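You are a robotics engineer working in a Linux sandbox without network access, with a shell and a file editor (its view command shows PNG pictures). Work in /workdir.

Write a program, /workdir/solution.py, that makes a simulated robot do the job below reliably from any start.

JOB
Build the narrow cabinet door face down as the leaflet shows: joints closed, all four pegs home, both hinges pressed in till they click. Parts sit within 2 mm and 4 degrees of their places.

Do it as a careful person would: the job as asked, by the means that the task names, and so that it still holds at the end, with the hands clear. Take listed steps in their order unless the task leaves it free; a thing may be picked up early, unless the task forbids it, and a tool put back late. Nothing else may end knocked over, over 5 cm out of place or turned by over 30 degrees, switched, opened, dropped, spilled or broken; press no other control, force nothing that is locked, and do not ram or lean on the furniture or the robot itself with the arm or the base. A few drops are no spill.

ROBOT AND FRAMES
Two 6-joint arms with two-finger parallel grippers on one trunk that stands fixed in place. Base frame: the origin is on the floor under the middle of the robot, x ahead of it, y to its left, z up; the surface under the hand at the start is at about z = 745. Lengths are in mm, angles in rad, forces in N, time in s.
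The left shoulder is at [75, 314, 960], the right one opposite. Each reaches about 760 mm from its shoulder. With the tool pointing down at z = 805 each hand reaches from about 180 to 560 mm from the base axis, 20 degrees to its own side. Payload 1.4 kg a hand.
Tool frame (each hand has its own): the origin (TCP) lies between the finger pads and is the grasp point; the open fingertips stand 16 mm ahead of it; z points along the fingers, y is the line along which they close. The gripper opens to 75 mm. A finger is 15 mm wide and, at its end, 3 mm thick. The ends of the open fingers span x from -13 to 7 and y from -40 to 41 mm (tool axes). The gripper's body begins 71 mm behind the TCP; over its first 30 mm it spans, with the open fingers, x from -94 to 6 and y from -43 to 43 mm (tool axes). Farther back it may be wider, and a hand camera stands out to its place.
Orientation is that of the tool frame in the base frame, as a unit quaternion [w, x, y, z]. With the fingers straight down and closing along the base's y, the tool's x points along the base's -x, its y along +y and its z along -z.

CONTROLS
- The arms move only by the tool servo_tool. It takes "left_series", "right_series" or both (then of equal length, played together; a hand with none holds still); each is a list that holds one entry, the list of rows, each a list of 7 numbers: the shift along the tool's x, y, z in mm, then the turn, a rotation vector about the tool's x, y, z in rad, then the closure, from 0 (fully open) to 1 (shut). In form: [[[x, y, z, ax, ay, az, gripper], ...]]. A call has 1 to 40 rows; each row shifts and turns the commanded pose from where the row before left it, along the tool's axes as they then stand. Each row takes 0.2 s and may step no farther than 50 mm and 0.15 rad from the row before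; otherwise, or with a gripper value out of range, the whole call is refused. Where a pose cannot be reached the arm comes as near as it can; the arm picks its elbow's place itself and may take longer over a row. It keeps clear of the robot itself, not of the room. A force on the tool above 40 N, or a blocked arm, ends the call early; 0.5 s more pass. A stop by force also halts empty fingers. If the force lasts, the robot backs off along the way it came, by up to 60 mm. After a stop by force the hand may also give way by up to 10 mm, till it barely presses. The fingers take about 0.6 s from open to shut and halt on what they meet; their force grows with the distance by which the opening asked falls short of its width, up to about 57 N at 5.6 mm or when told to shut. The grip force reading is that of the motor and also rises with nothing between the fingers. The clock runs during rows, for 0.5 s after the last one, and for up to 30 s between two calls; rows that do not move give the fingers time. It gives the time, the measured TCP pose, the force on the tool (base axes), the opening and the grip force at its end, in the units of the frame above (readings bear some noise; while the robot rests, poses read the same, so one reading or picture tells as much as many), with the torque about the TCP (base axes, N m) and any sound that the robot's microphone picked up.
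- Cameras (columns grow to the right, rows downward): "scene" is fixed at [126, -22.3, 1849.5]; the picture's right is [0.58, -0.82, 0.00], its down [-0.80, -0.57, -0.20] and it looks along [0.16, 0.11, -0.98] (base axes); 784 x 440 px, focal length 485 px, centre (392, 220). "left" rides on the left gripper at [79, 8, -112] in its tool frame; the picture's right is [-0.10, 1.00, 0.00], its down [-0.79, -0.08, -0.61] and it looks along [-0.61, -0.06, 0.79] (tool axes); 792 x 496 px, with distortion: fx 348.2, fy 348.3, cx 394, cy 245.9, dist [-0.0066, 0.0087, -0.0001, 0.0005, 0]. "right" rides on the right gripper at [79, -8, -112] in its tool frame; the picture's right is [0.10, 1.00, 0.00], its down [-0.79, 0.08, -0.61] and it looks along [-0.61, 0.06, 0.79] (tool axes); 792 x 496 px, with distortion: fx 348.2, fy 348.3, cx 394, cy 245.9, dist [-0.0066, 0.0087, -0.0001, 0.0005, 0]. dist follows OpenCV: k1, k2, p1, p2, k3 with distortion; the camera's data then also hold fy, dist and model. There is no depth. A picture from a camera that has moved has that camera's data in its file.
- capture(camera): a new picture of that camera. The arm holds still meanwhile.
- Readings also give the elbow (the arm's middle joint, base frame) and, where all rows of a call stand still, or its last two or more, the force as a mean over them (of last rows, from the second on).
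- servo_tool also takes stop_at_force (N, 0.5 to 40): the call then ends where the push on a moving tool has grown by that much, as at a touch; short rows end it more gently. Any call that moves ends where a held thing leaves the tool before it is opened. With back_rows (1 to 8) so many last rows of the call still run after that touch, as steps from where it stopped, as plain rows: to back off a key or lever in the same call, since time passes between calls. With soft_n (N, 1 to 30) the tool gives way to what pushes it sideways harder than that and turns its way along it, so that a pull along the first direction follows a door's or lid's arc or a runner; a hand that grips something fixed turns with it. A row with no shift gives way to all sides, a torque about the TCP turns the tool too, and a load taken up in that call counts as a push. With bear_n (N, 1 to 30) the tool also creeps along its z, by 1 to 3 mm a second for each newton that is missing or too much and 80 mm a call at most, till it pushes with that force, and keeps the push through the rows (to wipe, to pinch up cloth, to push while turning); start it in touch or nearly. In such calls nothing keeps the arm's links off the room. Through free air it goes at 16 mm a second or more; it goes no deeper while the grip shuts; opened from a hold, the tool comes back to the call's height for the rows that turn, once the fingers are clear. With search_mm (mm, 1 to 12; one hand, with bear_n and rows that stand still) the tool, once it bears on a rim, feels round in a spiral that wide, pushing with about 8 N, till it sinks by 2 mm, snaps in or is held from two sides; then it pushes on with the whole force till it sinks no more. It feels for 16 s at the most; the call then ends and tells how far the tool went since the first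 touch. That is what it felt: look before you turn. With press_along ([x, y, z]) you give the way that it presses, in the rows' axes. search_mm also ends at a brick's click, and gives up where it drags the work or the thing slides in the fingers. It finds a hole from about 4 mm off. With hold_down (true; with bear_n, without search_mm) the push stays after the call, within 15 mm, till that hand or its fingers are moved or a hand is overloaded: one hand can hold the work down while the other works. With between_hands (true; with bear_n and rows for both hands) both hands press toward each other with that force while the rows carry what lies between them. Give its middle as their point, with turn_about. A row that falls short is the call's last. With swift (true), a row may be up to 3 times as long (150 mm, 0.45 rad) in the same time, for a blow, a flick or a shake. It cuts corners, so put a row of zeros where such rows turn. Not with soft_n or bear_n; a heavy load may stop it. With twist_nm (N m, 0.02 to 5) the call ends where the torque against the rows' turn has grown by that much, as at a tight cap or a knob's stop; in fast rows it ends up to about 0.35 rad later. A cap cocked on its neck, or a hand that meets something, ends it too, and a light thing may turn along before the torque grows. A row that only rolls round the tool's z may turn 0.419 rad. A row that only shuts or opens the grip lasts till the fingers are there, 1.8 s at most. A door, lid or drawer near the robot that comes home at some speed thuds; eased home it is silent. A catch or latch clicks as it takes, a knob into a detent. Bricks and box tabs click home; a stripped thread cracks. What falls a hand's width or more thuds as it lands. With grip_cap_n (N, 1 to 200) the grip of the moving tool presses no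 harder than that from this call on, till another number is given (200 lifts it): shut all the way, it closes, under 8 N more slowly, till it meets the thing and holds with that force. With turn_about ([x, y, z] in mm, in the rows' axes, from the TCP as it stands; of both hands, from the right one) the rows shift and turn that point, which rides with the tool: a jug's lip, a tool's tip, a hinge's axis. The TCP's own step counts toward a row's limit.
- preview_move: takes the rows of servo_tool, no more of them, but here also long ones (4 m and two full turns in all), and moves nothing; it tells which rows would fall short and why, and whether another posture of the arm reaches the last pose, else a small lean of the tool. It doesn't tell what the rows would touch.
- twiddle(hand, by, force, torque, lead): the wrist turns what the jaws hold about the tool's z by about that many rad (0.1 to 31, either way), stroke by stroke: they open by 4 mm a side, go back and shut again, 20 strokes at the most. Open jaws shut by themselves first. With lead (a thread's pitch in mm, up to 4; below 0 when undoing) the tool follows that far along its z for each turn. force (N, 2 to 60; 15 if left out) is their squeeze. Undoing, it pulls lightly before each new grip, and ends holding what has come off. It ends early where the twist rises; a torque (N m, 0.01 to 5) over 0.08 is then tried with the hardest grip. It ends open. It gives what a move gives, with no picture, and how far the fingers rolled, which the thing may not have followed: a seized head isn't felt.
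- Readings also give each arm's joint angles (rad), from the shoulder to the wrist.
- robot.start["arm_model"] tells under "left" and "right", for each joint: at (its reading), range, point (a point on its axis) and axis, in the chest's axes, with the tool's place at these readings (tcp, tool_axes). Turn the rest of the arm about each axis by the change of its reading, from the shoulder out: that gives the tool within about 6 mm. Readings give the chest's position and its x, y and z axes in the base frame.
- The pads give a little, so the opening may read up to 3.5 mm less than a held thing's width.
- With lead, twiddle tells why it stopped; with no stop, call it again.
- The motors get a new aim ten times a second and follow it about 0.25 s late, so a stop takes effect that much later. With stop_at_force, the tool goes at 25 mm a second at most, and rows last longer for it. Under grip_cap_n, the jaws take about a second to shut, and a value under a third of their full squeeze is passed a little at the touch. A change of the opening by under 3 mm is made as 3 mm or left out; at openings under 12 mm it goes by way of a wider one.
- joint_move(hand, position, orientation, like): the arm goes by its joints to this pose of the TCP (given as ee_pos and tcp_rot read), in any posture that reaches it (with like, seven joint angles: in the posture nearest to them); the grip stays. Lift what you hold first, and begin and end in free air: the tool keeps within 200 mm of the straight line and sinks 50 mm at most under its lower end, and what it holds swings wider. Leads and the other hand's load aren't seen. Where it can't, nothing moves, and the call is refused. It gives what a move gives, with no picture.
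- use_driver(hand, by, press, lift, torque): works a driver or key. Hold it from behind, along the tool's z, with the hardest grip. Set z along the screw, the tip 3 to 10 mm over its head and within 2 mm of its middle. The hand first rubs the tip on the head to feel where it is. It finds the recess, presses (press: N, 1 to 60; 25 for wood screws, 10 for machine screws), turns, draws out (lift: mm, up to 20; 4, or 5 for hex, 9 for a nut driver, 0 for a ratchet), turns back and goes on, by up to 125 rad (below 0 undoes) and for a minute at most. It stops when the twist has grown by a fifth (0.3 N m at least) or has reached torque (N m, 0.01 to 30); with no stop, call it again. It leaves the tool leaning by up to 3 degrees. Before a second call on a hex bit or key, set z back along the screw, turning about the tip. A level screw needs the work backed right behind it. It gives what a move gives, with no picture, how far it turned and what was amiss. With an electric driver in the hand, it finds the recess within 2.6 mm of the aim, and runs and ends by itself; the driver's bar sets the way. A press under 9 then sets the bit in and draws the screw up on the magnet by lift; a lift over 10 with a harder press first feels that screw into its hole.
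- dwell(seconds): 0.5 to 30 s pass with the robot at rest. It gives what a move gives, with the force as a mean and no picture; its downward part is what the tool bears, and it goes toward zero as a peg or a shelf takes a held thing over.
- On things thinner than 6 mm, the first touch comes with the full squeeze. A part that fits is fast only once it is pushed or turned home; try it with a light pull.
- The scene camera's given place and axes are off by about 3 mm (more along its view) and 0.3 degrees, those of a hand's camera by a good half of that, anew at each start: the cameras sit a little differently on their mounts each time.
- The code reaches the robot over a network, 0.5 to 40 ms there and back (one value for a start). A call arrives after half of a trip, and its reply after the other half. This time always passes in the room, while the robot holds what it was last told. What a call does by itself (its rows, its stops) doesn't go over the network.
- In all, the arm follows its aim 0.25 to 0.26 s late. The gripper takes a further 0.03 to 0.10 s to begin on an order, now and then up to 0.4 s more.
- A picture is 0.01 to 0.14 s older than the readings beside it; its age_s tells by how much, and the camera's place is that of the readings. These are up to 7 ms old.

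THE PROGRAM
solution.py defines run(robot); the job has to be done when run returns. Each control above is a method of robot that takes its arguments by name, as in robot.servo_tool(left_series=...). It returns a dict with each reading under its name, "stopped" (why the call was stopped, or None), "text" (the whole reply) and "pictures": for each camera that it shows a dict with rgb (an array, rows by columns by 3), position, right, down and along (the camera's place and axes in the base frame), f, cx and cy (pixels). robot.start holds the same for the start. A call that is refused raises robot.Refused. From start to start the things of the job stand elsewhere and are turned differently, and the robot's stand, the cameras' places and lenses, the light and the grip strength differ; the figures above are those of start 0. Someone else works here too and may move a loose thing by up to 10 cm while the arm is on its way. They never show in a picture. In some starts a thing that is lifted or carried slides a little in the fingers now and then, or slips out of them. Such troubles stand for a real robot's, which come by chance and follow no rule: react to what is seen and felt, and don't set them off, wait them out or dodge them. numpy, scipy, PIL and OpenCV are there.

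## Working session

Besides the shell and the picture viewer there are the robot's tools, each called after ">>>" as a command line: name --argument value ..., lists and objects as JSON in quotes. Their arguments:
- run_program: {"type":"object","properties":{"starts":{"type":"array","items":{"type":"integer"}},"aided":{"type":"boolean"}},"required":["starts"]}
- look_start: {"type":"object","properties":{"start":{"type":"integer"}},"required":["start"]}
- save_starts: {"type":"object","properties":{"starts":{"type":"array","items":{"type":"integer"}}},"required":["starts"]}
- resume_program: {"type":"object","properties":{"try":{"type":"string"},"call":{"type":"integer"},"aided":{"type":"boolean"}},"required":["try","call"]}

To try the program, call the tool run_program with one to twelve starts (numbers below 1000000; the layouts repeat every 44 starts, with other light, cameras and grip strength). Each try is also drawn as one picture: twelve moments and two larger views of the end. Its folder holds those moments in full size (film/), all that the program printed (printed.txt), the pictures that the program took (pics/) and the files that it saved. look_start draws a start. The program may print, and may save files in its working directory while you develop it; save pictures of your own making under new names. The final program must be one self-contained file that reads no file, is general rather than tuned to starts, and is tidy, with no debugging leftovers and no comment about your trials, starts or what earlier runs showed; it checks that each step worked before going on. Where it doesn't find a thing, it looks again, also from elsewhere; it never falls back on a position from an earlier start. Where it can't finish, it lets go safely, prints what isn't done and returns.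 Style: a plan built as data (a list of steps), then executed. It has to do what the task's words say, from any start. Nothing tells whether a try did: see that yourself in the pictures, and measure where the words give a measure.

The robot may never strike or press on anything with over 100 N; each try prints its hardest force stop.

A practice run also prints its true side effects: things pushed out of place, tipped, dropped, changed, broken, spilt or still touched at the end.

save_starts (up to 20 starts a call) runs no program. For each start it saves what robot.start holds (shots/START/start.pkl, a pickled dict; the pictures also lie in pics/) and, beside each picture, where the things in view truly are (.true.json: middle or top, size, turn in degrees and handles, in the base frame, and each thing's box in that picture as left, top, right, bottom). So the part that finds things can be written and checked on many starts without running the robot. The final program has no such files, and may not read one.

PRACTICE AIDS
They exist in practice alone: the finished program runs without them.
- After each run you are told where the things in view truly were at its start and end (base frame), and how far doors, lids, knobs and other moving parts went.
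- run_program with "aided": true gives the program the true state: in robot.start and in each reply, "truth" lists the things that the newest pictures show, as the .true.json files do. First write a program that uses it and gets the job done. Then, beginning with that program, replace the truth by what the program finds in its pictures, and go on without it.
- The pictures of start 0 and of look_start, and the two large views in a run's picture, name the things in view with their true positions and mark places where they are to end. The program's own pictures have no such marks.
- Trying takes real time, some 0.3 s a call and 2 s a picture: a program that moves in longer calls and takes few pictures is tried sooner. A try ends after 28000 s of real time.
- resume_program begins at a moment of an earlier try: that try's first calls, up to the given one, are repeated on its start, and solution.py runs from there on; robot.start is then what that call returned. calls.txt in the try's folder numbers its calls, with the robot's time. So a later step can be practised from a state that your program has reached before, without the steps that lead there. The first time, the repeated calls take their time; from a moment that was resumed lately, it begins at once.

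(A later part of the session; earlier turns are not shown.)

```bash
cd /workdir && cat src/p8_hands.py
```

```text
from p7_parts import *
# ---------------------------------------------------------------- picking up, carrying and setting down

SNUG, ROOMY, WIDE = 9, 15, 22
GRASPED = variances(0.7, 0.7, 0.3, 0.004, 0.004, 0.008)
PINCHED = variances(1, 1, 0, 0, 0, 0.015)
SET_DOWN = variances(2, 2, 0.1, 0.001, 0.001, 0.03)
DOOR_ZONE = Body([box((-185, 30), (-168, 168), (0, 80))], 10)
SPARE_SPOTS = list(itertools.product((-90, -130, -170, -210), range(-300, 301, 60)))


class Hands(Shop):
    """Chooses grips and arms, and moves things from place to place, by way of spare spots where one grip won't do."""

    # ---- choosing

    def rough_costs(self, thing, places, finesse=1.0):
        """For each place, arm and grip: how awkward that is for the joints; a stretched arm is unsteady."""
        tools = np.array(places)[:, None] @ np.array([grip.T for grip in thing.grips])
        lowest = (tools[..., 2, :3] @ hand_body(0).corners.T).min(-1) + tools[..., 2, 3]
        floor = np.array([min(BOARD_Z, apply(T, thing.shape.corners)[:, 2].min()) for T in places])
        costs = []
        for arm in self.arms:
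            q = np.array([self.chart.rough_joints(arm.hand, at(z=z) @ tools) for z in (0, 45)])
            room = np.nan_to_num(np.minimum(q - np.maximum(JOINT_LOW, (-9, -9, 0.45, -9, -9, -9)), JOINT_HIGH - q), nan=-1).min(0)
            cost = 2 * np.exp(-room / 0.15).sum(-1) + 10 * finesse * np.exp(-room[..., 2] / 0.2) + [grip.cost for grip in thing.grips]
            costs.append(np.where((room.min(-1) > 0.09) & (lowest > floor[:, None] + 0.5), cost, np.inf))
        return np.concatenate(costs, 1)

    def leeway(self, thing, T, grip, spare=SNUG):
        """How near the open hand comes to other things on its way down to this grip."""
        body, tool = hand_body(min(75, grip.width + spare)), T @ grip.T
        if self.room(body, tool, [(self.bench.T, GROUND)], 2) < 0.5:
            return 0.0
        others = self.clutter(thing)
        return min(self.room(body, raised(tool, z), others, 12) for z in (0, 15, 35))

    def spare_places(self, thing):
        """Where the thing may be let go on the board, each with the place in which it then comes to rest."""
        places, rests = [], thing.rests + [fall for fall in thing.falls if fall[0] is thing.rest_like(thing.T)]
        for (rest, _), (x, y), yaw in itertools.product(rests, SPARE_SPOTS, np.arange(0, 360, 30) * DEG):
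            if thing.shape is PEG and (tilt_of(thing.T) < 1 or np.cos(yaw) > -0.4 if tilt_of(rest) else yaw):
                continue
            T = at(yaw=yaw) @ rest
            T[:2, 3] += (x, y) - apply(T, thing.shape.middle)[:2]
            if self.on_board(thing, self.bench.T @ T, 4):
                places.append((T, T))
                if thing.shape is HINGE and not tilt_of(rest):
                    places.append((T @ at(x=-16) @ pose(ry(-15 * DEG)) @ at(x=16), T))
        return places

    def is_free(self, thing, T, room=12):
        in_the_open = apply(T, thing.shape.corners)[:, 0].min() > ROBOT.high[0] + 11
        return in_the_open and self.room(thing.shape, T, self.clutter(thing), room) >= room

    def choose(self, thing, goals, most):
        """The cost and the first move of the easiest way to any goal: arm, grip, and the goal or else a spare place.

        A goal is a list of places that the thing has to pass in one grip. A flat part that is to be fitted
        had better be laid level first.
        """
        spare, count = self.spare_places(thing), len(thing.grips)
        drops = [self.bench.T @ drop for drop, _ in spare]
        rests = [self.bench.T @ rest for _, rest in spare]
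        tables = {'start': ([[thing.T]], self.rough_costs(thing, [thing.T])),
                  'goal': ([[place.T for place in goal] for goal in goals],
                           np.array([self.rough_costs(thing, [place.T for place in goal], 2).max(0) for goal in goals])),
                  'drop': ([[T] for T in drops], self.rough_costs(thing, drops)),
                  'rest': ([[T] for T in rests], self.rough_costs(thing, rests))}
        start, goal, drop, rest = (costs for _, costs in tables.values())
        drop += self.brink([apply(T, thing.shape.middle) for T in drops])[:, None] * (1 if thing.shape.bright else 2)
        goal += np.tile([0 if thing.shape.bright else 3 * grip.slant ** 6 + 8 * max(0, 0.45 - grip.slant) for grip in thing.grips], 2)
        for grip in thing.snags:
            start += np.tile([4 * np.exp(-np.linalg.norm(gap(grip.T, other.T) * (1, 1, 1, 30, 30, 30)) / 8) for other in thing.grips], 2)
        checked = set()
        for _ in range(1500):
            held, links = [start[0]], []
            for _ in range(most):
                down = held[-1] + drop
                up = down.min(1)[:, None] + 4 + rest
                held.append(up.min(0))
                links.append((up.argmin(0), down.argmin(1)))
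            totals = np.array(held)[:, None] + goal
            totals[0] += 20 * (thing.shape.bright and tilt_of(thing.T) > 0.03 and len(goals[0]) > 1)
            hops, g, k = np.unravel_index(totals.argmin(), totals.shape)
            if np.isinf(totals.min()):
                break
            way = [('goal', g, k)]
            for spots, grips in links[:hops][::-1]:
                way += [('rest', spots[k], k), ('drop', spots[k], grips[spots[k]])]
                k = grips[spots[k]]
            way.append(('start', 0, k))
            fresh = [entry for entry in way if entry not in checked]
            if not fresh:
                target = goals[g] if not hops else [Place(self.bench, T) for T in spare[way[-2][1]]]
                return totals.min(), self.arms[k // count], thing.grips[k % count], target, not hops
            for table, row, k in fresh:
                checked.add((table, row, k))
                places, costs = tables[table]
                if table == 'drop' and not self.is_free(thing, places[row][0]):
                    costs[row] = np.inf
                    continue
                room = min(self.leeway(thing, T, thing.grips[k % count]) for T in places[row])
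                cost = 8 * np.exp((1 - room) / 2.5) if room >= 1 else np.inf
                for twin in (k % count, k % count + count):
                    costs[row, twin] += cost
                    checked.add((table, row, twin))
        return np.inf, None, None, None, False

    # ---- handling

    def lift_for(self, thing, tool):
        """How far the hand has to rise for its fingertips to be over the thing."""
        return apply(thing.T, thing.shape.corners)[:, 2].max() - apply(tool, FINGERTIP)[2]

    def reach(self, arm, T):
        q = arm.joints(T, 0.02)
        if q is None:
            raise OutOfReach('the %s arm cannot reach that far' % arm.hand)
        self.travel(arm, q)

    def take(self, arm, thing, grip):
        spare = max((WIDE, ROOMY, SNUG), key=lambda spare: min(spare / 2, self.leeway(thing, thing.T, grip, spare)))
        lift = self.lift_for(thing, thing.T @ grip.T)
        thing.snags.append(grip)
        self.open(arm, grip.width + spare)
        self.reach(arm, raised(thing.T @ grip.T, lift + 22))
        for height in (lift + 5, 0):
            seen = thing in self.look(arm, thing).seen or thing.seat
            self.make_sure(thing, seen and np.linalg.norm(arm.miss(thing.T @ grip.T)[3:]) < 0.5, 'is not where it was')
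            arm.straight(raised(thing.T @ grip.T, height))
        arm.settle(thing.T @ grip.T, (1.2, 1.2, 1.0, 0.015, 0.015, 0.015), FINGERTIP, tries=5)
        self.make_sure(thing, np.linalg.norm(arm.miss(thing.T @ grip.T, FINGERTIP)[:3]) < 3.5, 'is not reached by the fingers')
        if thing.shape is PEG and tilt_of(thing.T) > 1:
            arm.stoop(2.5 - arm.miss(thing.T @ grip.T, FINGERTIP)[2], FINGERTIP)
        arm.grip(0)
        self.chart.loosen(thing, PINCHED)
        self.make_sure(thing, -5 < arm.opening - grip.width < 2.5, 'is not between the fingers')
        seen = thing in self.look(arm, thing).seen or thing.shape is PEG
        note('took', thing.name, arm.hand, seen, arm.opening, arm.miss(thing.T @ grip.T, FINGERTIP) * (1, 1, 1, 57, 57, 57))
        self.make_sure(thing, seen and np.linalg.norm(arm.miss(thing.T @ grip.T, FINGERTIP) * (1, 1, 1, 5, 5, 5)) < 5.3, 'has dodged the fingers')
        arm.load, arm.hold, arm.width = thing, inv(arm.tool) @ thing.T, arm.opening
        if thing.shape is PEG:
            arm.hold = nudge(inv(grip.T), gap(inv(grip.T), arm.hold) * (1, 0, 1, 0, 1, 0))
        thing.T, thing.seat, thing.slack = thing.T, None, GRASPED * (1 if thing.shape.bright else 4)
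        thing.sure, arm.pinch = True, apply(inv(arm.hold), FINGERTIP)
        if not thing.joined:
            self.pick_up(arm)
        thing.snags.clear()

    def pick_up(self, arm):
        """Lifts the load, first drawing it out from under the robot's own shelf if it reaches that far."""
        start = arm.tool
        under = ROBOT.high[0] + 5 - apply(arm.load.T, arm.load.shape.corners)[:, 0].min()
        if under > 4 and arm.joints(at(x=under, z=12) @ start, 0.02) is not None:
            arm.straight(raised(start, 11), free=False)
            start = at(x=under) @ start
            arm.straight(raised(start, 13), free=False)
        arm.straight(raised(start, 24))
        self.check_load(arm)

    @staticmethod
    def make_sure(thing, holds, trouble):
        if not holds:
            thing.lose()
            raise Setback('the %s %s' % (thing.name, trouble))

    def open(self, arm, opening):
        if abs(arm.opening - min(opening, 75)) > 3:
            arm.grip(opening)

    def check_load(self, arm):
        """Looks at the load, which has to be in the hand still and, unless it is a peg, plain to see and not far slid."""
        view, thing = self.look(arm), arm.load
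        slid = np.linalg.norm(apply(inv(arm.hold), FINGERTIP) - arm.pinch) > 11 and thing.shape is HINGE and not thing.joined
        if not arm.holds or slid or thing.shape is not PEG and thing not in view.seen:
            raise Setback('the %s is not safe in the hand' % thing.name)

    def tool_for(self, arm, place):
        return place.T @ inv(arm.hold)

    def steer(self, arm, place, point, tolerance, way=UP, **how):
        """Brings a point of the load to its place, and looks again until the pictures agree."""
        for _ in range(3):
            arm.settle(self.tool_for(arm, place), tolerance, apply(arm.hold, point), way, **how)
            self.check_load(arm)
            if abs(arm.astray(self.tool_for(arm, place), tolerance, apply(arm.hold, point), way)[0]).max() < 1.3:
                return True
        return False

    def lower(self, arm, place, height=20):
        """Carries the load over its place and down to just above it."""
        self.reach(arm, self.tool_for(arm, place.moved(z=height)))
        self.check_load(arm)
        arm.straight(self.tool_for(arm, place.moved(z=3)))

    def let_go(self, arm, spare, rest=None, spread=SET_DOWN):
        """Opens the hand and lifts it clear; rest is where the load will settle. Returns whether it is seen there."""
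        thing, T = arm.load, arm.tool @ arm.hold
        if rest:
            self.chart.tie(thing, rest.base, spread, rest.offset)
        elif thing.shape.bright:
            self.chart.put(thing, at(*T[:2, 3], BOARD_Z, yaw_of(T)), spread)
        else:
            self.chart.put(thing, T, variances(1, 1, 2, 0.02, 0.02, 0.02))
        arm.load = None
        arm.unburden()
        arm.grip(arm.opening + spare + 2)
        arm.straight(raised(arm.tool, self.lift_for(thing, arm.tool) + 15), free=False)
        arm.resync()
        return self.watch(arm, thing)

    def touch_down(self, arm, drop, rest):
        arm.straight(self.tool_for(arm, drop.moved(z=3)))
        arm.settle(self.tool_for(arm, drop.moved(z=2)), (2, 2, 1, 0.015, 0.015, 0.03), arm.hold[:3, 3])
        arm.straight(self.tool_for(arm, drop.moved(z=-0.5)), free=False)
        return self.let_go(arm, SNUG, rest)

    def set_down(self, arm, drop, rest):
        thing = arm.load
        self.reach(arm, self.tool_for(arm, drop.moved(z=20)))
        self.check_load(arm)
        if not self.touch_down(arm, drop, rest):
            thing.lose()
            self.make_sure(thing, self.confirm(thing), 'did not stay where it was put')

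    def fetch(self, things, goals):
        """Gets the handiest of some things into a hand that can take it along a goal; returns the arm and that goal."""
        for _ in range(6):
            ways = [(*self.choose(thing, goals, 0 if thing.joined else 3), thing) for thing in things]
            cost, arm, grip, target, final, thing = min(ways, key=lambda way: way[0])
            if np.isinf(cost) and not thing.joined:
                thing.lose()
                self.clear_around(thing)
                thing.known = False
            self.make_sure(thing, np.isfinite(cost), 'lies where no grip takes it to its place')
            note('fetch', thing.name, arm.hand, cost, final, self.in_door(thing.T)[:3, 3], tilt_of(thing.T) / DEG, 'grip', grip.T[:3, 3], grip.T[:3, 2])
            self.take(arm, thing, grip)
            if final:
                return arm, target
            self.set_down(arm, *target)
            things = [thing]
        raise Setback('the %s keeps coming to lie wrong' % thing.name)

    def clear_around(self, thing):
        """Moves away the loose things that lie too near this one for the fingers."""
        corners = apply(inv(self.bench.T) @ thing.T, thing.shape.corners)[:, :2]
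        around = box(*zip(corners.min(0) - 45, corners.max(0) + 45), (0, 80))
        for other in self.resting(thing):
            if not other.joined and other.shape is not BORED_STILE and self.room(thing.shape, thing.T, [(other.T, other.shape)]) < 30:
                self.move_aside(other, (Body(DOOR_ZONE.solids + [around], 10), Body([around], 10)))

    def move_aside(self, thing, zones):
        """Sets the thing down on a spare spot or near where it lies, outside the first of some zones that allows it."""
        here = inv(self.bench.T) @ thing.T
        shifts = itertools.product(range(-120, 121, 20), repeat=2)
        rests = [at(*here[:2, 3] + shift, 0, yaw_of(here)) @ thing.rests[-int(tilt_of(here) > 1)][0] for shift in shifts]
        rests = [T for T in rests if self.on_board(thing, self.bench.T @ T, 4)]
        rests += [rest for drop, rest in self.spare_places(thing) if drop is rest]
        for zone, room in itertools.product(zones, (25, 10)):
            goals = [[Place(self.bench, T)] for T in rests
                     if clearance(thing.shape, T, zone, np.eye(4), 12) >= 12 and self.is_free(thing, self.bench.T @ T, room)]
            if goals and self.choose(thing, goals, 1)[0] < 40:
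                arm, (rest,) = self.fetch([thing], goals)
                return self.set_down(arm, rest, rest)
        raise Setback('there is no room to put the %s aside' % thing.name)

    def landings(self, arm):
        """Free places for the load that the hand can reach: the level ones first, and of these the nearest."""
        thing = arm.load
        here = inv(self.bench.T) @ thing.T
        rest = thing.rest_like(here)
        heading = np.arctan2(here[1, 2], here[0, 2]) if thing.shape is PEG and tilt_of(rest) else yaw_of(here)
        spots = sorted([tuple(here[:2, 3])] + SPARE_SPOTS, key=lambda spot: np.linalg.norm(spot - here[:2, 3]))
        for R, (x, y), turn in itertools.product((rz(heading) @ rest[:3, :3], here[:3, :3]), spots, (0, -0.6, 0.6)):
            place = Place(self.bench, pose(rz(turn) @ R, (x, y, -(thing.shape.corners @ R[2]).min())))
            tool = self.tool_for(arm, place)
            if self.on_board(thing, place.T, 15) and self.is_free(thing, place.T) and all(
                    arm.joints(raised(tool, z)) is not None for z in (0, 45)) and self.room(
                    hand_body(arm.opening + SNUG), tool, self.obstacles(), 1) > -1:
                yield place

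    def unload(self, arm):
        """Leaves what the hand holds in its joint, or else on a free spot, or else right below."""
        thing = arm.load
        if thing.joined:
            return self.let_go(arm, 5)
        self.rise(arm, apply(thing.T, thing.shape.corners)[:, 2].min(), 24)
        for place in itertools.islice(self.landings(arm), 8):
            try:
                self.reach(arm, self.tool_for(arm, place.moved(z=20)))
            except OutOfReach:
                continue
            self.look(arm)
            return self.touch_down(arm, place, place)
        self.shove(arm, raised(arm.tool, -150), -UP, 2, arm.hold[:3, 3], 6.0)
        arm.ease(-UP)
        self.let_go(arm, SNUG)
        thing.lose()

    @staticmethod
    def rise(arm, z, height):
        """Lifts the hand straight up till what is now at z is height over the board, or as far as the arm reaches."""
        for share in (1, 0.6, 0.3):
            above = raised(arm.tool, share * max(0, BOARD_Z + height - z))
            if arm.joints(above, 0.015) is not None:
                return arm.straight(above, free=False)

    def fallen(self, thing):
        """Takes a thing that has left the hand to lie right below."""
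        T = at(yaw=yaw_of(thing.T)) if thing.shape.bright else pose(thing.T[:3, :3])
        T[:2, 3] = thing.T[:2, 3]
        self.chart.put(thing, raised(T, self.floor(thing, T) - apply(T, thing.shape.corners)[:, 2].min()), SET_DOWN)

    def free_hands(self, height):
        """After a setback: sets down what is held, notes what was lost, and lifts the hands to a height."""
        for arm in self.arms:
            if arm.hand in self.parked:
                continue
            arm.follow([arm.q + arm.give], free=False)
            arm.unburden()
            if arm.load:
                arm.load.lose()
            if arm.holds:
                self.unload(arm)
            elif arm.load and not arm.load.joined:
                self.fallen(arm.load)
            arm.load = None
            if arm.opening < 74 and arm.closure > 0.95:
                arm.grip(arm.opening + SNUG)
            self.rise(arm, apply(arm.tool, FINGERTIP)[2], height)
            arm.resync()

    # ---- pushing

    def shove(self, arm, tool, way, most, point, step=3.0, enough=0.4, haste=1.0, play=1.3):
        """Moves along way toward the pose tool, pressing harder while it sticks; returns how far it stays short.

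        Where it strays by more than play it first goes back into line, and presses sideways if that did not help.
        """
        force, aside, strayed, waits = 0.0, np.zeros(3), np.zeros(3), 0
        with contextlib.suppress(Blocked):
            for _ in range(60):
                miss = arm.miss(tool, point)[:3]
                short = miss @ way
                across = (miss - short * way) * (1, 1, 0.4 if arm.load else 1)
                note('shove', short, force, (arm.miss(tool, point) * (1, 1, 1, 1000, 1000, 1000)).round(1), aside, arm.force)
                if short < enough or force > most or np.linalg.norm(arm.force) > most + 11:
                    break
                astray = np.linalg.norm(across) > play * (1 + 0.2 * waits) and np.linalg.norm(aside) < 1.5
                if astray and across @ strayed > 0.5 * strayed @ strayed:
                    aside = aside + 0.15 * across
                elif across @ aside < np.linalg.norm(aside):
                    aside = aside * 0.5 * (across @ aside > 0)
                strayed, waits = across * astray, (waits + 1) * astray
                ahead = 0 if astray else min(step, short + 0.5)
                arm.straight(at(*way * (ahead - short)) @ tool, force=way * force + aside, point=point, free=False, pace=8.0)
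                gained = short - arm.miss(tool, point)[:3] @ way
                if not astray:
                    force += haste * (0.35 * force + 1 if gained < 0.3 * ahead else -0.4 * force if gained > 1.3 * ahead else 0)
        return arm.miss(tool, point)[:3] @ way

    @staticmethod
    def push_postures(height):
        """Tool poses against an edge of some height, with opening and cost: spread fingers head on, or shut ones side on."""
        postures = [(ry(pitch * DEG) @ DOWN, 70, abs(pitch + 32) / 57) for pitch in range(-40, -14, 5)]
        postures += [(ry(pitch * DEG) @ rz(yaw * DEG) @ DOWN, 0, 1.5 + abs(pitch + 22) / 57) for pitch in (-10, -20, -30) for yaw in (90, -90)]
        for R, opening, cost in postures:
            fingers = Body(hand_body(opening).solids[:2], 1.0).points @ R.T
            lift = 4.5 - fingers[:, 2].min()
            yield pose(R, (-fingers[fingers[:, 2] + lift < height, 0].max(), 0, lift)), opening, cost

    def push(self, edge, height, distance, most, haste=1.0):
        """Pushes a part's edge by distance along its x; returns how far the fingers went beyond where the edge was."""
        options = []
        for (offset, opening, cost), arm in itertools.product(self.push_postures(height), self.arms):
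            tools = [edge.T @ at(x=x, z=z) @ offset for x, z in ((-5, 30), (-5, 0), (distance, 0))]
            joints = [arm.joints(T, 0.1) for T in tools]
            room = min(self.room(hand_body(opening), T, self.clutter(), 10) for T in tools[:2])
            if all(q is not None for q in joints) and room > 1.5:
                options.append((cost - room / 20 + 4 * np.exp(-(joints[2][2] - 0.5) / 0.3), arm, offset, opening))
        if not options:
            raise Setback('no room to push')
        _, arm, offset, opening = min(options, key=lambda option: option[0])
        note('push', arm.hand, opening, offset[:3, 2], offset[:3, 3])
        self.open(arm, opening)
        self.reach(arm, edge.T @ at(x=-5, z=30) @ offset)
        self.look(arm)
        arm.straight(edge.T @ at(x=-5) @ offset)
        arm.settle(edge.T @ at(x=-5) @ offset, (1.5, 1.5, 1, 0.02, 0.02, 0.012), FINGERTIP)
        way = edge.T[:3, 0]
        short = self.shove(arm, edge.T @ at(x=distance) @ offset, way, most, FINGERTIP, 4.0, haste=haste, play=2.2)
        arm.ease(way, 3)
        arm.straight(at(*(-5 * way + 30 * UP)) @ arm.tool, free=False)
        arm.resync()
        return distance - short
```

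```bash
cd /workdir && sed -n 1,330p src/p6_shop.py
```

```text
from p5_arm import *
# ---------------------------------------------------------------- the things on the bench, and looking at them

FLAT = variances(15, 15, 0.1, 0.001, 0.001, 0.15)
LOOSE = variances(15, 15, 4, 0.08, 0.08, 0.15)
STIRRED = variances(2, 2, 0, 0, 0, 0.015)
NUDGED = variances(5, 5, 0, 0, 0, 0.04)
GUESSED = variances(2, 2, 1, 0.04, 0.04, 0.06)
ROCKED = variances(0, 0, 0.7, 0.015, 0.015, 0.02)
CREEP = variances(0.1, 0.05, 0.1, 0.001, 0.003, 0.001)
SLIP = variances(4, 0.3, 4, 0.01, 0.15, 0.01)
SLIDES = ((0.75, 1, (0,), (0, -0.12, 0.12, -0.25, 0.25)), (0.35, 1, (0,), (-0.4, 0.4, -0.55, 0.55, -0.7, 0.7)),
          (0.35, 6, (10, 20), np.linspace(-0.75, 0.75, 11)))
OVER_THE_SHOULDER = np.array([-0.45, 0.0, 1.0])
SEARCH = [(x, y, (-0.3, 0.4 * lean, 1)) for lean in (0, 1, -1) for x, y in
          ((-200, 300), (-40, 350), (90, 330), (-200, 100), (-60, 150), (-200, -100), (-60, -120), (-200, -300), (-50, -300))]
SEARCH[9:9] = [(-255, y, (0.5, -0.5 * np.sign(y), 1)) for y in (300, 120, -120, -300)]
AROUND = [OVER_THE_SHOULDER, (-0.3, 0.5, 1), (-0.3, -0.5, 1), (0.1, 0, 1), (-0.8, 0, 1)]
SIGHT_LINE = unit(np.array([-0.36, 0.0, 0.93]))


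class Thing:
    """A part: its shape, the ways it can rest, the ways it can be gripped, and what is known of it.

    It is joined once it has entered its joint, and has a seat, which it follows from then on, once it is fast there.
    Once it has tumbled it may lie on another part, or in one of the further ways that falls lists.
    Its facing is the evidence so far that it does not lie the other way round.
    """

    def __init__(self, name, shape, least, weight=0.0, rests=(), turns=1, grips=(), falls=()):
        self.name, self.shape, self.least, self.weight = name, shape, least, weight
        self.rests, self.turns, self.grips, self.falls = list(rests), turns, grips, list(falls)
        self.place, self.seat, self.known, self.missed, self.joined = np.eye(4), None, False, True, False
        self.facing, self.slack, self.snags, self.tumbled, self.sure = 0.0, None, [], False, False

    @property
    def T(self):
        return self.seat.T if self.seat else self.place

    @T.setter
    def T(self, T):
        self.place = T

    def lose(self):
        self.missed, self.tumbled, self.facing = True, True, 0.0

    @property
    def lies(self):
        return self.rests + self.falls * self.tumbled

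    def rest_like(self, T):
        return min((rest for rest, _ in self.lies), key=lambda rest: abs(rest - T)[2, :3] @ (0.2, 0, 1))

    def surplus(self, fit):
        """By how much a fit is better than it has to be; of a long thing, a part is enough."""
        return max(fit.trust - self.least, (fit.score - 0.45) * (self.shape.radius > 90))

    def apart(self, A, B):
        """The farthest that a corner moves from the place A to the place B, unless the thing looks the same after it."""
        corners = self.shape.corners * ((0, 0, 1) if self.shape is PEG else 1)
        twins = [B, B @ at(yaw=np.pi)] if self.shape in (RAIL, PANEL) else [B]
        return min(np.linalg.norm(apply(A, corners) - apply(T, corners), axis=1).max() for T in twins)


class Place:
    """A pose in a thing's frame, which follows whatever is learnt of that thing."""

    def __init__(self, base, offset):
        self.base, self.offset = base, offset

    @property
    def T(self):
        return self.base.T @ self.offset

    def moved(self, x=0.0, y=0.0, z=0.0):
        return Place(self.base, at(x, y, z) @ self.offset)


class Shop:
    """Both arms and all things: finds the things and moves the arms between them."""

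    def __init__(self, robot, things):
        self.robot, self.things = robot, things
        self.chart = Chart(robot.start)
        self.arms = [Arm(robot, hand, self.chart) for hand in ('right', 'left')]
        self.bench = Thing('bench', BENCH, 0.3)
        self.bench.T = at(440, 50, BOARD_Z)
        self.parked = set()

    # ---- room to move

    def resting(self, *but):
        held = [arm.load for arm in self.arms]
        return [thing for thing in self.things if thing.known and thing not in held and thing not in but]

    def obstacles(self, *but):
        fixed = [(self.bench.T, body) for body in (BENCH, LEAFLET, TABLE, BESIDE_BOARD)] + [(np.eye(4), ROBOT)]
        return fixed + [(thing.T, thing.shape) for thing in self.resting(*but)]

    def clutter(self, *but):
        """The obstacles that stand up from the board and the table."""
        return [(T, FITTINGS if body is BENCH else body) for T, body in self.obstacles(*but) if body is not TABLE]

    @staticmethod
    def room(body, T, obstacles, enough=30.0):
        for place, other in obstacles:
            enough = clearance(body, T, other, place, enough) if enough > 0 else enough
        return enough

    def headroom(self, arm, q, obstacles, enough):
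        tool = self.chart.tool(arm.hand, q)
        room = self.room(hand_body(arm.opening), tool, obstacles, enough)
        return self.room(arm.load.shape, tool @ arm.hold, obstacles, room) if arm.load else room

    def sweep(self, arm, start, end):
        """Joint positions from start to end, with the tool's height changing evenly."""
        A, B = self.chart.tool(arm.hand, start), self.chart.tool(arm.hand, end)
        count = int(max(np.linalg.norm(B[:3, 3] - A[:3, 3]) / 22, abs(end - start).max() / 0.08)) + 1
        path = []
        for t in np.arange(1, count + 1) / count:
            q = start + (end - start) * t
            T = self.chart.tool(arm.hand, q)
            level = arm.joints(raised(T, A[2, 3] + t * (B[2, 3] - A[2, 3]) - T[2, 3]), 0.01)
            path.append(q if level is None or abs(level - q).max() > 0.5 else level)
        return path

    def waypoints(self, arm, goal):
        """Joint positions over and behind both ends of a move and in between, with the ends first."""
        A, B = arm.tool, self.chart.tool(arm.hand, goal)
        middle = self.chart.tool(arm.hand, (arm.q + goal) / 2)
        tools = [at(x=-back, z=up) @ T for T in (A, B) for back in (0, 50, 110, -50) for up in (0, 25, 60, 110, 170) if back or up]
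        tools += [raised(T, max(A[2, 3], B[2, 3]) - T[2, 3]) for T in (A, B)]
        tools += [pose(middle[:3, :3], (x, middle[1, 3], BOARD_Z + z)) for x in (290, 335, 380, 430) for z in (50, 80, 130, 200)]
        return [arm.q, goal] + [q for q in (arm.joints(T, 0.03) for T in tools) if q is not None]

    def brink(self, points):
        """How risky it is to have a loose thing at these points, so near the table's edge."""
        return 3 * np.exp(-(apply(inv(self.bench.T), points)[..., 0] + 210) / 40)

    def route_costs(self, arm, nodes):
        """Short ways are cheap; an empty hand keeps high over whatever may have been moved, a full one low and off the brink."""
        tips = np.array([apply(self.chart.tool(arm.hand, q), FINGERTIP) for q in nodes])
        across = np.linalg.norm(tips[:, None, :2] - tips[:, :2], axis=2) + 60 * abs(np.array(nodes)[:, None] - nodes).max(2)
        height = tips[:, 2] - BOARD_Z
        dislike = np.maximum(height - 60, 0) / 40 + self.brink(tips) / 2 if arm.load else np.maximum(95 - height, 0) / 12
        return 25 + abs(height[:, None] - height) + across * (1 + np.maximum(dislike[:, None], dislike))

    def travel(self, arm, goal):
        for other in self.arms:
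            if other is not arm:
                self.park(other)
        self.parked.discard(arm.hand)
        self.cross(arm, goal)

    def cross(self, arm, goal, margin=14.0):
        """Moves the arm to the joints goal by the lowest way that keeps clear of everything."""
        obstacles = self.obstacles() + [(other.tool, hand_body(75)) for other in self.arms if other is not arm]
        ends = [(forward(arm.hand, q)[:3, 3], self.headroom(arm, q, obstacles, margin)) for q in (arm.q, goal)]

        def clear(q):
            here = forward(arm.hand, q)[:3, 3]
            needed = min([margin] + [room - 1.5 + 0.2 * np.linalg.norm(here - end) for end, room in ends])
            return self.headroom(arm, q, obstacles, margin) >= needed - 1e-6

        nodes = self.waypoints(arm, goal)
        costs, legs = self.route_costs(arm, nodes), {}
        for k in range(2, len(nodes)):
            if not clear(nodes[k]):
                costs[k] = costs[:, k] = np.inf
        while True:
            length, before = dijkstra(costs, indices=0, return_predecessors=True)
            if np.isinf(length[1]):
                raise OutOfReach('no clear way for the %s arm' % arm.hand)
            way = [1]
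            while way[0]:
                way.insert(0, before[way[0]])
            for a, b in zip(way, way[1:]):
                if (a, b) not in legs:
                    legs[a, b] = self.sweep(arm, nodes[a], nodes[b])
                    if not all(clear(q) for q in legs[a, b]):
                        costs[a, b] = np.inf
                        break
            else:
                return arm.follow([q for a, b in zip(way, way[1:]) for q in legs[a, b] + [nodes[b]]])

    def park(self, arm):
        if arm.hand not in self.parked:
            self.cross(arm, inverse(arm.hand, pose(DOWN, (255, 335 * SIDE[arm.hand], 1000))))
            arm.resync(anyway=True)
            self.parked.add(arm.hand)

    # ---- looking

    def picture(self, arm):
        view = View(self.robot.capture(camera=arm.hand)['pictures'][arm.hand], arm.opening)
        view.arm, view.q, view.effort, view.seen = arm.hand, arm.q, arm.effort, {}
        view.load = [(arm.load, arm.hold)] if arm.load else []
        self.chart.aim(view)
        return view

    def screens(self, view, thing):
        """What may hide the thing in this view."""
        screens = [(other.T, other.shape.solids) for other in self.resting(thing) if self.in_the_way(view, other, thing)]
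        screens += [(view.tool @ T, load.shape.solids) for load, T in view.load if load is not thing]
        screens += [(np.eye(4), [SHELF])]
        fixed = LEAFLET.solids + FITTINGS.solids * (thing is not self.bench)
        return screens + [(self.bench.T, fixed)] * self.bench.known

    @staticmethod
    def in_the_way(view, other, thing):
        if not thing.known:
            return True
        (a, ra), (b, rb) = [(apply(t.T, t.shape.middle) - view.eye, t.shape.radius) for t in (other, thing)]
        return np.linalg.norm(unit(a) - unit(b)) < 1.5 * (ra / np.linalg.norm(a) + rb / np.linalg.norm(b)) + 0.05

    @staticmethod
    def match(view, thing, spread, screens, distance):
        """The thing's best fit within the spread around where it is expected."""
        blur = 350 * np.sqrt(np.trace(spread[:3, :3])) / distance
        if blur < 2.5 or thing.shape is BENCH:
            return refine(view, thing.shape, thing.T, thing.T, spread, screens)
        turn = 1.5 * np.sqrt(spread[5, 5])
        guesses = [nudge(thing.T, np.r_[np.zeros(5), a]) for a in ((0, -turn, turn) if turn * thing.shape.radius > 3 else (0,))]
        fit = locate(view, thing.shape, guesses, spread, int(min(3 * blur + 4, 100)), screens, 3)
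        if thing.shape is PEG:
            fit = max(fit, refine(view, PEG, thing.T, thing.T, spread, screens), key=lambda fit: fit.score)
        return refine(view, thing.shape, fit.T, thing.T, spread, screens, (3, 2))

    @staticmethod
    def match_ends(view, thing, fit, spread, screens):
        """A long thing fits almost as well where it is shifted along itself; tries if its ends fit better that way."""
        along = np.r_[fit.T[:3, 1], 0, 0, 0]
        fits = [refine(view, thing.shape, nudge(fit.T, d * along), fit.T, spread + 25 * np.outer(along, along), screens, (4, 3, 2))
                for d in (-8, -4, 4, 8)]
        return max([fit] + [other for other in fits if other.merit > fit.merit + 0.05], key=lambda fit: fit.merit)

    def measure(self, view, thing, wanted=True):
        """Fits a thing near where it is expected and, if it is there, learns from it."""
        spread = self.chart.spread(view, thing)
        screens = self.screens(view, thing)
        index, _, _, _, shown = contour(view, thing.shape, thing.T, screens)
        if len(index) < 25 or not wanted and len(index) < 60 and shown < 0.5:
            return False
        distance = np.linalg.norm(apply(thing.T, thing.shape.edge[index]) - view.eye, axis=1).mean()
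        fit = self.match(view, thing, spread, screens, distance)
        if fit.score < thing.least + 0.1 and thing is not self.bench and (wanted or shown > 0.4):
            moved = NUDGED + 6 * ROCKED * (thing.shape is HINGE)
            wider = self.match(view, thing, spread + moved, screens, distance)
            if wider.score > max(thing.least + 0.1, fit.score + 0.15):
                fit = wider
                self.chart.loosen(thing, moved)
        if wanted and (thing.shape is PLAIN_STILE or thing.shape is PANEL and not thing.joined):
            fit = self.match_ends(view, thing, fit, spread, screens)
        if thing.shape is HINGE and thing.tumbled and not thing.joined and shown > 0.8:
            fit = self.turn_over(view, thing, fit, screens)
        if fit.score >= thing.least + 0.1 and self.chart.surprise(view, thing, fit) > 5:
            self.chart.doubt(view.arm)
            self.chart.loosen(thing, STIRRED * (thing is not self.bench))
        if fit.score < thing.least or fit.count < 25 or self.chart.surprise(view, thing, fit) > 7:
            thing.missed |= shown > 0.4 and distance < 400
            return False
        self.chart.update(view, thing, fit)
        view.seen[thing], thing.missed = fit, False
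        if thing.shape is RAIL and not thing.joined:
            self.read_groove(view, thing, screens)
        return True

    def turn_over(self, view, hinge, fit, screens):
        """A hinge looks much the same with its flange on the other side; turns it about if that fits better on the whole."""
        T, spread = fit.T @ at(yaw=np.pi), NUDGED + 4 * ROCKED
        T = at(*T[:2, 3], self.floor(hinge, T), yaw_of(T)) @ hinge.rest_like(T)
        twin = locate(view, HINGE, [T], spread, 16, screens, 2)
        note('turn over', fit.score, twin.score)
        hinge.facing += fit.score - twin.score
        if hinge.facing > -0.08 or twin.score < max(fit.score, 0.5):
            return fit
        hinge.facing = -hinge.facing
        self.chart.put(hinge, T, spread)
        return twin

    @staticmethod
    def read_groove(view, rail, screens):
        """A rail's grooved edge has a dark band; turns the rail about if the band is on the other side."""
        side = np.sign(apply(inv(rail.T), view.eye)[1])
        points = apply(rail.T, [[(x, 26 * side, z) for x in range(-20, 21, 2)] for z in (16, 9.5, 3)])
        shown, pixels = view.shows(points.reshape(-1, 3), screens, 3).reshape(3, -1).all(0), view.project(points)
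        height = np.linalg.norm(pixels[0, 10] - pixels[2, 10])
        if shown.sum() >= 8 and height >= 9 and side * unit(view.eye - points[1, 10]) @ rail.T[:3, 1] > 0.2:
            upper, middle, lower = np.log(np.median(view.sample(pixels)[:, shown], 1) + 1)
            rail.facing += side * min(height, 18) / 12 * np.clip((middle - (upper + lower) / 2 + 0.1) / 0.1, -1, 1)
            if rail.facing < 0:
                rail.T, rail.facing = rail.T @ at(yaw=np.pi), -rail.facing

    def measure_load(self, view, arm):
        """Fits the load in the hand, where it was or where it has slid to; too little shows of a peg to tell the latter."""
        load, T = arm.load, view.tool @ arm.hold
        turn, screens = np.kron(np.eye(2), view.tool[:3, :3]), self.screens(view, load)
        shape = HELD_PEG if load.shape is PEG else load.shape
        if load.shape is PEG:
            screens += [(thing.T, thing.shape.blots) for thing in self.resting() + [self.bench] if thing.shape is not PEG]
        spread = turn @ (load.slack + CREEP) @ turn.T
        fit = refine(view, shape, T, T, spread, screens, (4, 3, 2))
        pivot = view.tool @ at(z=8)
        for good, scale, sinks, angles in SLIDES * (load.shape is not PEG):
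            if fit.score < good:
                wide = turn @ (load.slack + scale * SLIP) @ turn.T
                guesses = [pivot @ pose(ry(a)) @ inv(pivot) @ raised(T, -sink) for sink in sinks for a in angles]
                slid = refine(view, shape, locate(view, shape, guesses, wide, 24, screens, 4 * len(sinks)).T, T, wide, screens, (3, 2))
                if slid.score > max(fit.score + 0.1, 0.44 + 0.01 * scale) and slid.count > 0.7 * fit.count:
                    fit, spread = slid, wide
        if fit.score > 0.3:
            arm.hold, load.T, view.seen[load] = inv(view.tool) @ fit.T, fit.T, fit
            load.slack = turn.T @ np.linalg.inv(np.linalg.inv(spread) + 0.3 * fit.info) @ turn
            view.load = [(load, arm.hold)]

    def look(self, arm, *wanted):
        """Takes a picture and measures the wanted things, and the larger things as landmarks."""
        view = self.picture(arm)
        if arm.load:
            self.measure_load(view, arm)
        marks = [thing for thing in self.resting(*wanted) if thing.shape is not PEG]
        marks.sort(key=lambda thing: -thing.shape.radius)
        for thing in marks[:1] + [self.bench] + marks[1:] + list(wanted):
            if thing.known and not thing.seat:
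                self.measure(view, thing, thing in wanted)
        if arm.load:
            arm.load.T = view.tool @ arm.hold
        return view

    def watch(self, arm, thing):
```

```bash
cd /workdir && sed -n 330,603p src/p6_shop.py
```

```text
    def watch(self, arm, thing):
        """Looks at a thing that has just been moved; returns whether it is where it should be."""
        thing.missed = thing not in self.look(arm, thing).seen
        return not thing.missed

    def vantages(self, arms, point, distance, toward=UP, unlike=()):
        """Free tool poses, best first, from which a hand camera sees point from about the direction toward."""
        options = []
        for arm in arms:
            azimuth = np.arctan2(point[1] - 300 * SIDE[arm.hand], point[0] - 60)
            for yaw, pitch, lean in itertools.product(range(-100, 101, 20), range(-45, 46, 15), (-30, -15, 0, 15, 30)):
                R = rz(azimuth + yaw * DEG) @ ry(pitch * DEG) @ rx(lean * DEG) @ DOWN
                back = -R @ SIGHT_LINE
                cost = np.linalg.norm(back - toward) + abs(yaw) / 500 + abs(lean) / 200 + 0.15 * (arm.hand in self.parked)
                cost += sum(max(0, 0.6 - np.linalg.norm(R - view.tool[:3, :3]) / 2) for view in unlike)
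                options.append((cost, arm, pose(R, point + back * distance - R @ self.chart.mount[arm.hand][:3, 3])))
        obstacles = self.obstacles()
        for _, arm, T in sorted(options, key=lambda option: option[0]):
            eye = apply(T, self.chart.mount[arm.hand][:3, 3])
            if T[0, 3] < 200 or SHELF.hides(eye, point[None], 5)[0]:
                continue
            q = arm.joints(T)
            if q is not None and q[2] > 0.75 and self.headroom(arm, q, obstacles, 25) >= 25:
                yield arm, q

    def look_at(self, point, distance, *wanted, arms=None, **where):
        for arm, q in itertools.islice(self.vantages(arms or self.arms, point, distance, **where), 6):
            with contextlib.suppress(OutOfReach):
                self.travel(arm, q)
                return self.look(arm, *wanted)
            arm.resync()
        raise OutOfReach('no place to look from')

    # ---- finding

    def tops(self):
        """The wooden solids that lie on the board, with their places, the lowest first."""
        solids = [(part.T, s) for part in self.resting() if part.shape.bright for s in part.shape.solids]
        return sorted(solids + [(self.bench.T, s) for s in FITTINGS.solids], key=lambda top: top[1].corners[:, 2].max())

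    def support(self, points):
        """For each point, the height of the board or of the wood that lies under it."""
        heights = np.full(points.shape[:-1], BOARD_Z)
        for T, solid in self.tops():
            xy, low, high = apply(inv(T), points)[..., :2], solid.corners.min(0), solid.corners.max(0)
            heights[((xy > low[:2]) & (xy < high[:2])).all(-1)] = BOARD_Z + high[2]
        return heights

    def floor(self, thing, T):
        """What the thing would rest on at T; a small dark one may have fallen on a flat part."""
        if thing.shape.bright or not thing.tumbled:
            return BOARD_Z
        return self.support(apply(T, np.outer((0.15, 0.85), UP * thing.shape.high))).min()

    def strange_edges(self, view, thing, grid):
        """Which points of a grid on the bench show edges that no known thing accounts for."""
        pixels, least = view.project(grid), 1.2 * thing.shape.contrast
        busy = view.sample(pixels, np.linalg.norm(view.slopes, axis=2)) > least / (least + 1)
        rim = apply(self.bench.T, BOARD.corners[BOARD.corners[:, 2] == 0])
        known = np.zeros(view.grey.shape, np.uint8)
        for a, b in itertools.combinations(rim, 2):
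            if np.linalg.norm(a - b) < 900:
                line = np.linspace(a, b, 60)
                cv2.polylines(known, [np.int32(view.project(line[(line - view.eye) @ view.camera[:3, 2] > 30]))], False, 1, 13)
        busy &= view.sample(pixels, known) == 0
        busy[busy] = view.shows(grid[busy], self.screens(view, thing), 5.0)
        return busy

    def dark_patches(self, view, grid):
        """Which points of a grid on the bench show something dark on a flat part, where that has no hole."""
        grid = np.dstack([grid[..., :2], self.support(grid)])
        dark, grey = grid[..., 2] > BOARD_Z, view.sample(view.project(grid))
        known = [(t.T, t.shape.blots if t.shape.bright else t.shape.solids) for t in self.resting()] + [(self.bench.T, BENCH.blots)]
        dark[dark] = view.shows(grid[dark], known, 2.5)
        if dark.any():
            dark &= grey < 0.7 * np.median(grey[dark])
        return cv2.erode(np.uint8(dark), np.ones((2, 2))) > 0

    def seeds(self, view, thing):
        """Places on and around the board at which the picture shows something that is not known."""
        X, Y = np.meshgrid(np.arange(-335, 190, 2.5), np.arange(-440, 490, 2.5), indexing='ij')
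        grid = apply(self.bench.T, np.dstack([X, Y, 0 * X + 10]))
        busy = self.strange_edges(view, thing, grid) | (thing.tumbled and not thing.shape.bright and self.dark_patches(view, grid))
        mass = cv2.boxFilter(np.float32(busy & (np.linalg.norm(grid - view.eye, axis=2) < 480)), -1, (13, 13), normalize=False)
        seeds = []
        while mass.max() > 10 and len(seeds) < 40:
            best = np.unravel_index(mass.argmax(), mass.shape)
            seeds.append(grid[best] - 10 * UP)
            mass[np.hypot(X - X[best], Y - Y[best]) < 36] = 0
        return seeds

    def on_board(self, thing, T, margin):
        """Whether the thing, or the middle part of a long one, is over the board."""
        corners = thing.shape.middle + (thing.shape.corners - thing.shape.middle) * (0.6 if thing.shape.radius > 90 else 1)
        xy = apply(inv(self.bench.T) @ T, corners)[:, :2]
        return (xy > BOARD.corners.min(0)[:2] + margin).all() and (xy < BOARD.corners.max(0)[:2] - margin).all()

    def settle_on(self, view, thing, fit, screens):
        """The fit and its spread, taken as resting level wherever the picture allows that."""
        rest, floor = thing.rest_like(fit.T), self.floor(thing, fit.T)
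        level = at(*fit.T[:2, 3], floor, yaw_of(fit.T)) @ rest
        spread = FLAT + ROCKED * (tilt_of(rest) > 0)
        if self.on_board(thing, level, 0) and np.linalg.norm(gap(level, fit.T)[3:]) < 0.3:
            flat = refine(view, thing.shape, level, level, spread + variances(0, 0, 0.6, 0.004, 0.004, 0), screens, (5, 3, 2))
            if flat.score > fit.score - 0.06:
                return at(*flat.T[:2, 3], floor, yaw_of(flat.T)) @ rest, spread
        return fit.T, LOOSE

    def candidates(self, view, thing, seeds):
        """Fits of the thing in this view, turned every way around each seed; a long thing has one end at the seed."""
        screens, shape, matches = self.screens(view, thing), thing.shape, []
        holes = [(part.T, part.shape.blots) for part in self.resting() if part.shape.bright and not shape.bright]
        anchor = shape.middle + (0, (shape.high[1] - 12) * (shape.radius > 90), 0)
        for seed in seeds:
            reach = int(30 * 350 / np.linalg.norm(seed - view.eye))
            near = [(T, solids) for T, solids in screens if self.covers(view, T, solids, seed, shape.radius + anchor[1] + 40)]
            found, lies = [], thing.lies
            if shape is HINGE and thing.tumbled and np.ptp(self.support(seed + 30 * np.indices((3, 3, 1)).T - 30)) > 0:
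                lies = lies + [(rest, np.arange(0, 360, 15) * DEG) for rest in PROPPED]
            for rest, yaws in lies:
                for yaw in yaws:
                    T = at(yaw=yaw) @ rest
                    T[:2, 3] += seed[:2] - apply(T, anchor)[:2]
                    found += [(*match, rest) for match in slide(view, shape, raised(T, self.floor(thing, T)), reach, near, 1, 0.5)]
            matches += sorted(found, key=lambda match: -match[0])[:3]
        fits, solid = [], [(T, body) for T, body in self.obstacles(thing) if body is not BESIDE_BOARD]
        for _, T, rest in sorted(matches, key=lambda match: -match[0])[:14]:
            leans = (0, 0.22, -0.22) if shape is PLAIN_STILE and not self.on_board(thing, T, 5) else (0,)
            for turn, lean in itertools.product(np.arange(thing.turns) * np.pi, leans):
                guess = T @ pose(rz(turn) @ ry(lean))
                prior = raised(guess, rest[2, 3] + self.floor(thing, T) - guess[2, 3])
                fit = refine(view, shape, guess, prior, LOOSE, screens + holes, (9, 6, 4, 3, 2, 2))
                if fit.shown > 0.5 and self.room(shape, fit.T, solid, 1) > -5:
                    fits.append(fit)
        return sorted(fits, key=lambda fit: -fit.trust)

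    @staticmethod
    def covers(view, T, solids, point, radius):
        return any(s.hides(apply(inv(T), view.eye), apply(inv(T), [point]), radius)[0] for s in solids)

    def spot(self, views, thing, near=None):
        """Searches the views for a thing, other than a peg, whose place is not known, everywhere or only near a point."""
        found, searches = [], []
        thing.known = thing.joined = False
        for view in views * (thing.shape is not PEG):
            self.chart.aim(view)
            seeds = self.seeds(view, thing)
            searches.append(([s for s in seeds if near is None or np.linalg.norm(s - near) < thing.shape.radius + 130], view))
        for seeds, view in sorted(searches, key=lambda search: -len(search[0])):
            found += [(fit.trust, view, fit) for fit in self.candidates(view, thing, seeds)[:1]]
            if found and found[-1][0] > thing.least + 0.28:
                break
        trust, view, fit = max(found, key=lambda f: f[0], default=(0, None, None))
        if trust >= thing.least + 0.07:
            self.chart.put(thing, *self.settle_on(view, thing, fit, self.screens(view, thing)))
            thing.known, thing.facing = True, 0.0
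            thing.known = self.measure(view, thing)
        thing.missed = True
        return thing.known

    def bare_places(self, view):
        """Masks of the pixels that should show the bare board, and of those that should show the top of something wooden."""
        labels = np.zeros(view.grey.shape, np.uint8)
        view.paint(labels, apply(self.bench.T, BARE_BOARD.points), 1)
        for T, solid in self.tops():
            points = Body([solid]).points
            view.paint(labels, apply(T, points), 0)
            view.paint(labels, apply(T, points[points[:, 2] > points[:, 2].max() - 0.1]), 2)
        covers = [(t.T, drum(*hole.centre[:2], [(hole.radius, hole.centre[2] + z) for z in (0, 0.1)]).corners)
                  for t in self.resting() + [self.bench] for hole in t.shape.blots]
        covers += [(t.T, t.shape.points) for t in self.resting() if not t.shape.bright]
        covers += [(view.tool, Body(solids).points) for solids in (view.hand[:2], view.hand[2:])]
        for T, points in covers + [(self.bench.T, LEAFLET.points), (np.eye(4), Body([SHELF]).points)]:
            view.paint(labels, apply(T, points), 0)
        return [np.float32(cv2.erode(np.uint8(labels == label), np.ones((rim, rim)), borderValue=0)) for label, rim in ((1, 7), (2, 5))]

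    def pin_down(self, sights, x, y):
        """The best score and place of a peg near a point of the bench: lying, standing, leaning or sunk in a hole."""
        steps = np.arange(-14, 15, 2)
        middles = apply(self.bench.T, np.stack(np.meshgrid(x + steps, y + steps, np.arange(3.75, 40, 2.5)), -1)).reshape(len(steps), -1, 3)
        holes = [(apply(part.T, hole.centre), hole.radius) for part in self.resting() + [self.bench] for hole in part.shape.blots]
        over_hole = np.any([np.linalg.norm((middles - centre)[..., :2], axis=-1) < radius for centre, radius in holes], 0)
        options = []
        for tilt, yaw in [(0, 0), *itertools.product((50, 62, 76), range(0, 360, 10)), *itertools.product([90], range(90, 270, 10))]:
            R = rz(yaw * DEG) @ ry(tilt * DEG)
            feet = middles - 18 * R[:, 2]
            height, floor = feet[..., 2] - 3.75 * np.sin(tilt * DEG), self.support(feet)
            rests = (height < floor + 1.5) & (height > np.where(over_hole & (tilt == 0), BOARD_Z, floor) - 1.5)
            rests &= tilt in (0, 90) or self.support(middles + 16 * R[:, 2]) > floor + 5
            signs, shown = sum(np.array(peg_signs(view, field, middles, R[:, 2])) for view, field in sights)
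            scores = signs / (shown + 1) * rests
            options.append((scores.max(), pose(R, feet.reshape(-1, 3)[scores.argmax()])))
        return max(options, key=lambda option: option[0])

    def hunt(self, peg):
        """A peg has the board's colour: adds up its faint signs over many views, and looks closely wherever they gather."""
        X, Y = np.meshgrid(np.arange(-276, 120, 2.0), np.arange(-406, 408, 2.0), indexing='ij')
        ground = np.dstack([X, Y, self.support(apply(self.bench.T, np.dstack([X, Y, 0 * X]))) - BOARD_Z])
        axes = [(at(yaw=yaw) @ rest)[:3, 2] for rest, yaws in peg.rests for yaw in yaws]
        signs, sights, stops = np.zeros((len(axes), 2) + X.shape, np.float32), collections.deque(maxlen=3), SEARCH[::-1]

        def sight(x, y, toward):
            with contextlib.suppress(OutOfReach):
                view = self.look_at(apply(self.bench.T, (x, y, 10)), 260, toward=unit(np.array(toward)), unlike=[v for v, _ in sights])
                sights.append((view, faint_edges(view, *self.bare_places(view))))
                for axis, sums in zip(axes, signs):
                    sums += peg_signs(*sights[-1], apply(self.bench.T, ground + UP * (3.75 + 14.25 * axis[2])), self.bench.T[:3, :3] @ axis)

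        spot, peg.known = apply(inv(self.bench.T) @ peg.T, PEG.middle)[:2], False
        for _ in range(10):
            for toward in AROUND[:3]:
                sight(*spot, toward)
            score, T = self.pin_down(sights, *spot) if sights else (0, None)
            note('hunt', spot, score, T is None or (inv(self.bench.T) @ T)[:3, 2:].T)
            tell('peg')
            if score > 0.18 and not any(other.shape is PEG and self.room(PEG, T, [(other.T, PEG)], 3) < 3 for other in self.resting()):
                self.chart.tie(peg, self.bench, GUESSED, inv(self.bench.T) @ T)
                peg.known = True
                if any(peg in self.inspect(peg, 200, np.array(toward)).seen for toward in AROUND[:3]):
                    return True
                peg.known = False
            signs[:, 0, np.hypot(X - spot[0], Y - spot[1]) < 10] = 0
            while (scores := (signs[:, 0] / (signs[:, 1] + 0.4)).max(0)).max() < 0.31:
                if not stops:
                    return False
                sight(*stops.pop())
            spot = X.flat[scores.argmax()], Y.flat[scores.argmax()]
        return False

    def inspect(self, thing, distance=230, toward=OVER_THE_SHOULDER, unlike=()):
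        return self.look_at(apply(thing.T, thing.shape.middle), distance + 0.5 * thing.shape.radius, thing, toward=unit(toward), unlike=unlike)

    def confirm(self, thing):
        """Looks closely where the thing is thought to be, until two views agree on its place there or nearby."""
        views, doubts = [], 0
        for toward in AROUND[:3] * thing.joined:
            self.chart.loosen(thing, STIRRED)
            views.append(self.inspect(thing, 250, np.array(toward), views))
            if thing in views[-1].seen:
                return True
        for toward in AROUND:
            expected, thing.known = thing.T, True
            self.chart.loosen(thing, NUDGED)
            views.append(self.inspect(thing, 250, np.array(toward), views))
            before, now = ([0] + [thing.surplus(view.seen[thing]) if thing in view.seen else 0 for view in views])[-2:]
            note('confirm', thing.name, before, now)
            if now > 0.25 or min(before, now) > 0.1 or self.spot(
                    views[-1:], thing, apply(expected, thing.shape.middle)) and thing.apart(expected, thing.T) < 20:
                thing.missed, thing.sure = False, True
                return True
            doubts += not thing.known
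            note('unconfirmed', thing.name, thing.known, thing.apart(expected, thing.T))
            if doubts > 2:
                break
        thing.known = False
        return False

    def search(self, thing):
        for x, y, toward in SEARCH:
            with contextlib.suppress(OutOfReach):
                view = self.look_at(apply(self.bench.T, (x, y, 10)), 290, toward=unit(np.array(toward)))
                if self.spot([view], thing) and self.confirm(thing):
                    return True
        return False

    def find(self, thing):
        """Looks for a thing where it last was, then all over the bench."""
        note('find', thing.name, thing.known)
        if thing.shape is PEG:
            found = thing.joined and self.confirm(thing) or self.hunt(thing)
        else:
            found = thing.known and self.confirm(thing) or self.search(thing)
        thing.missed = False
        return found
```

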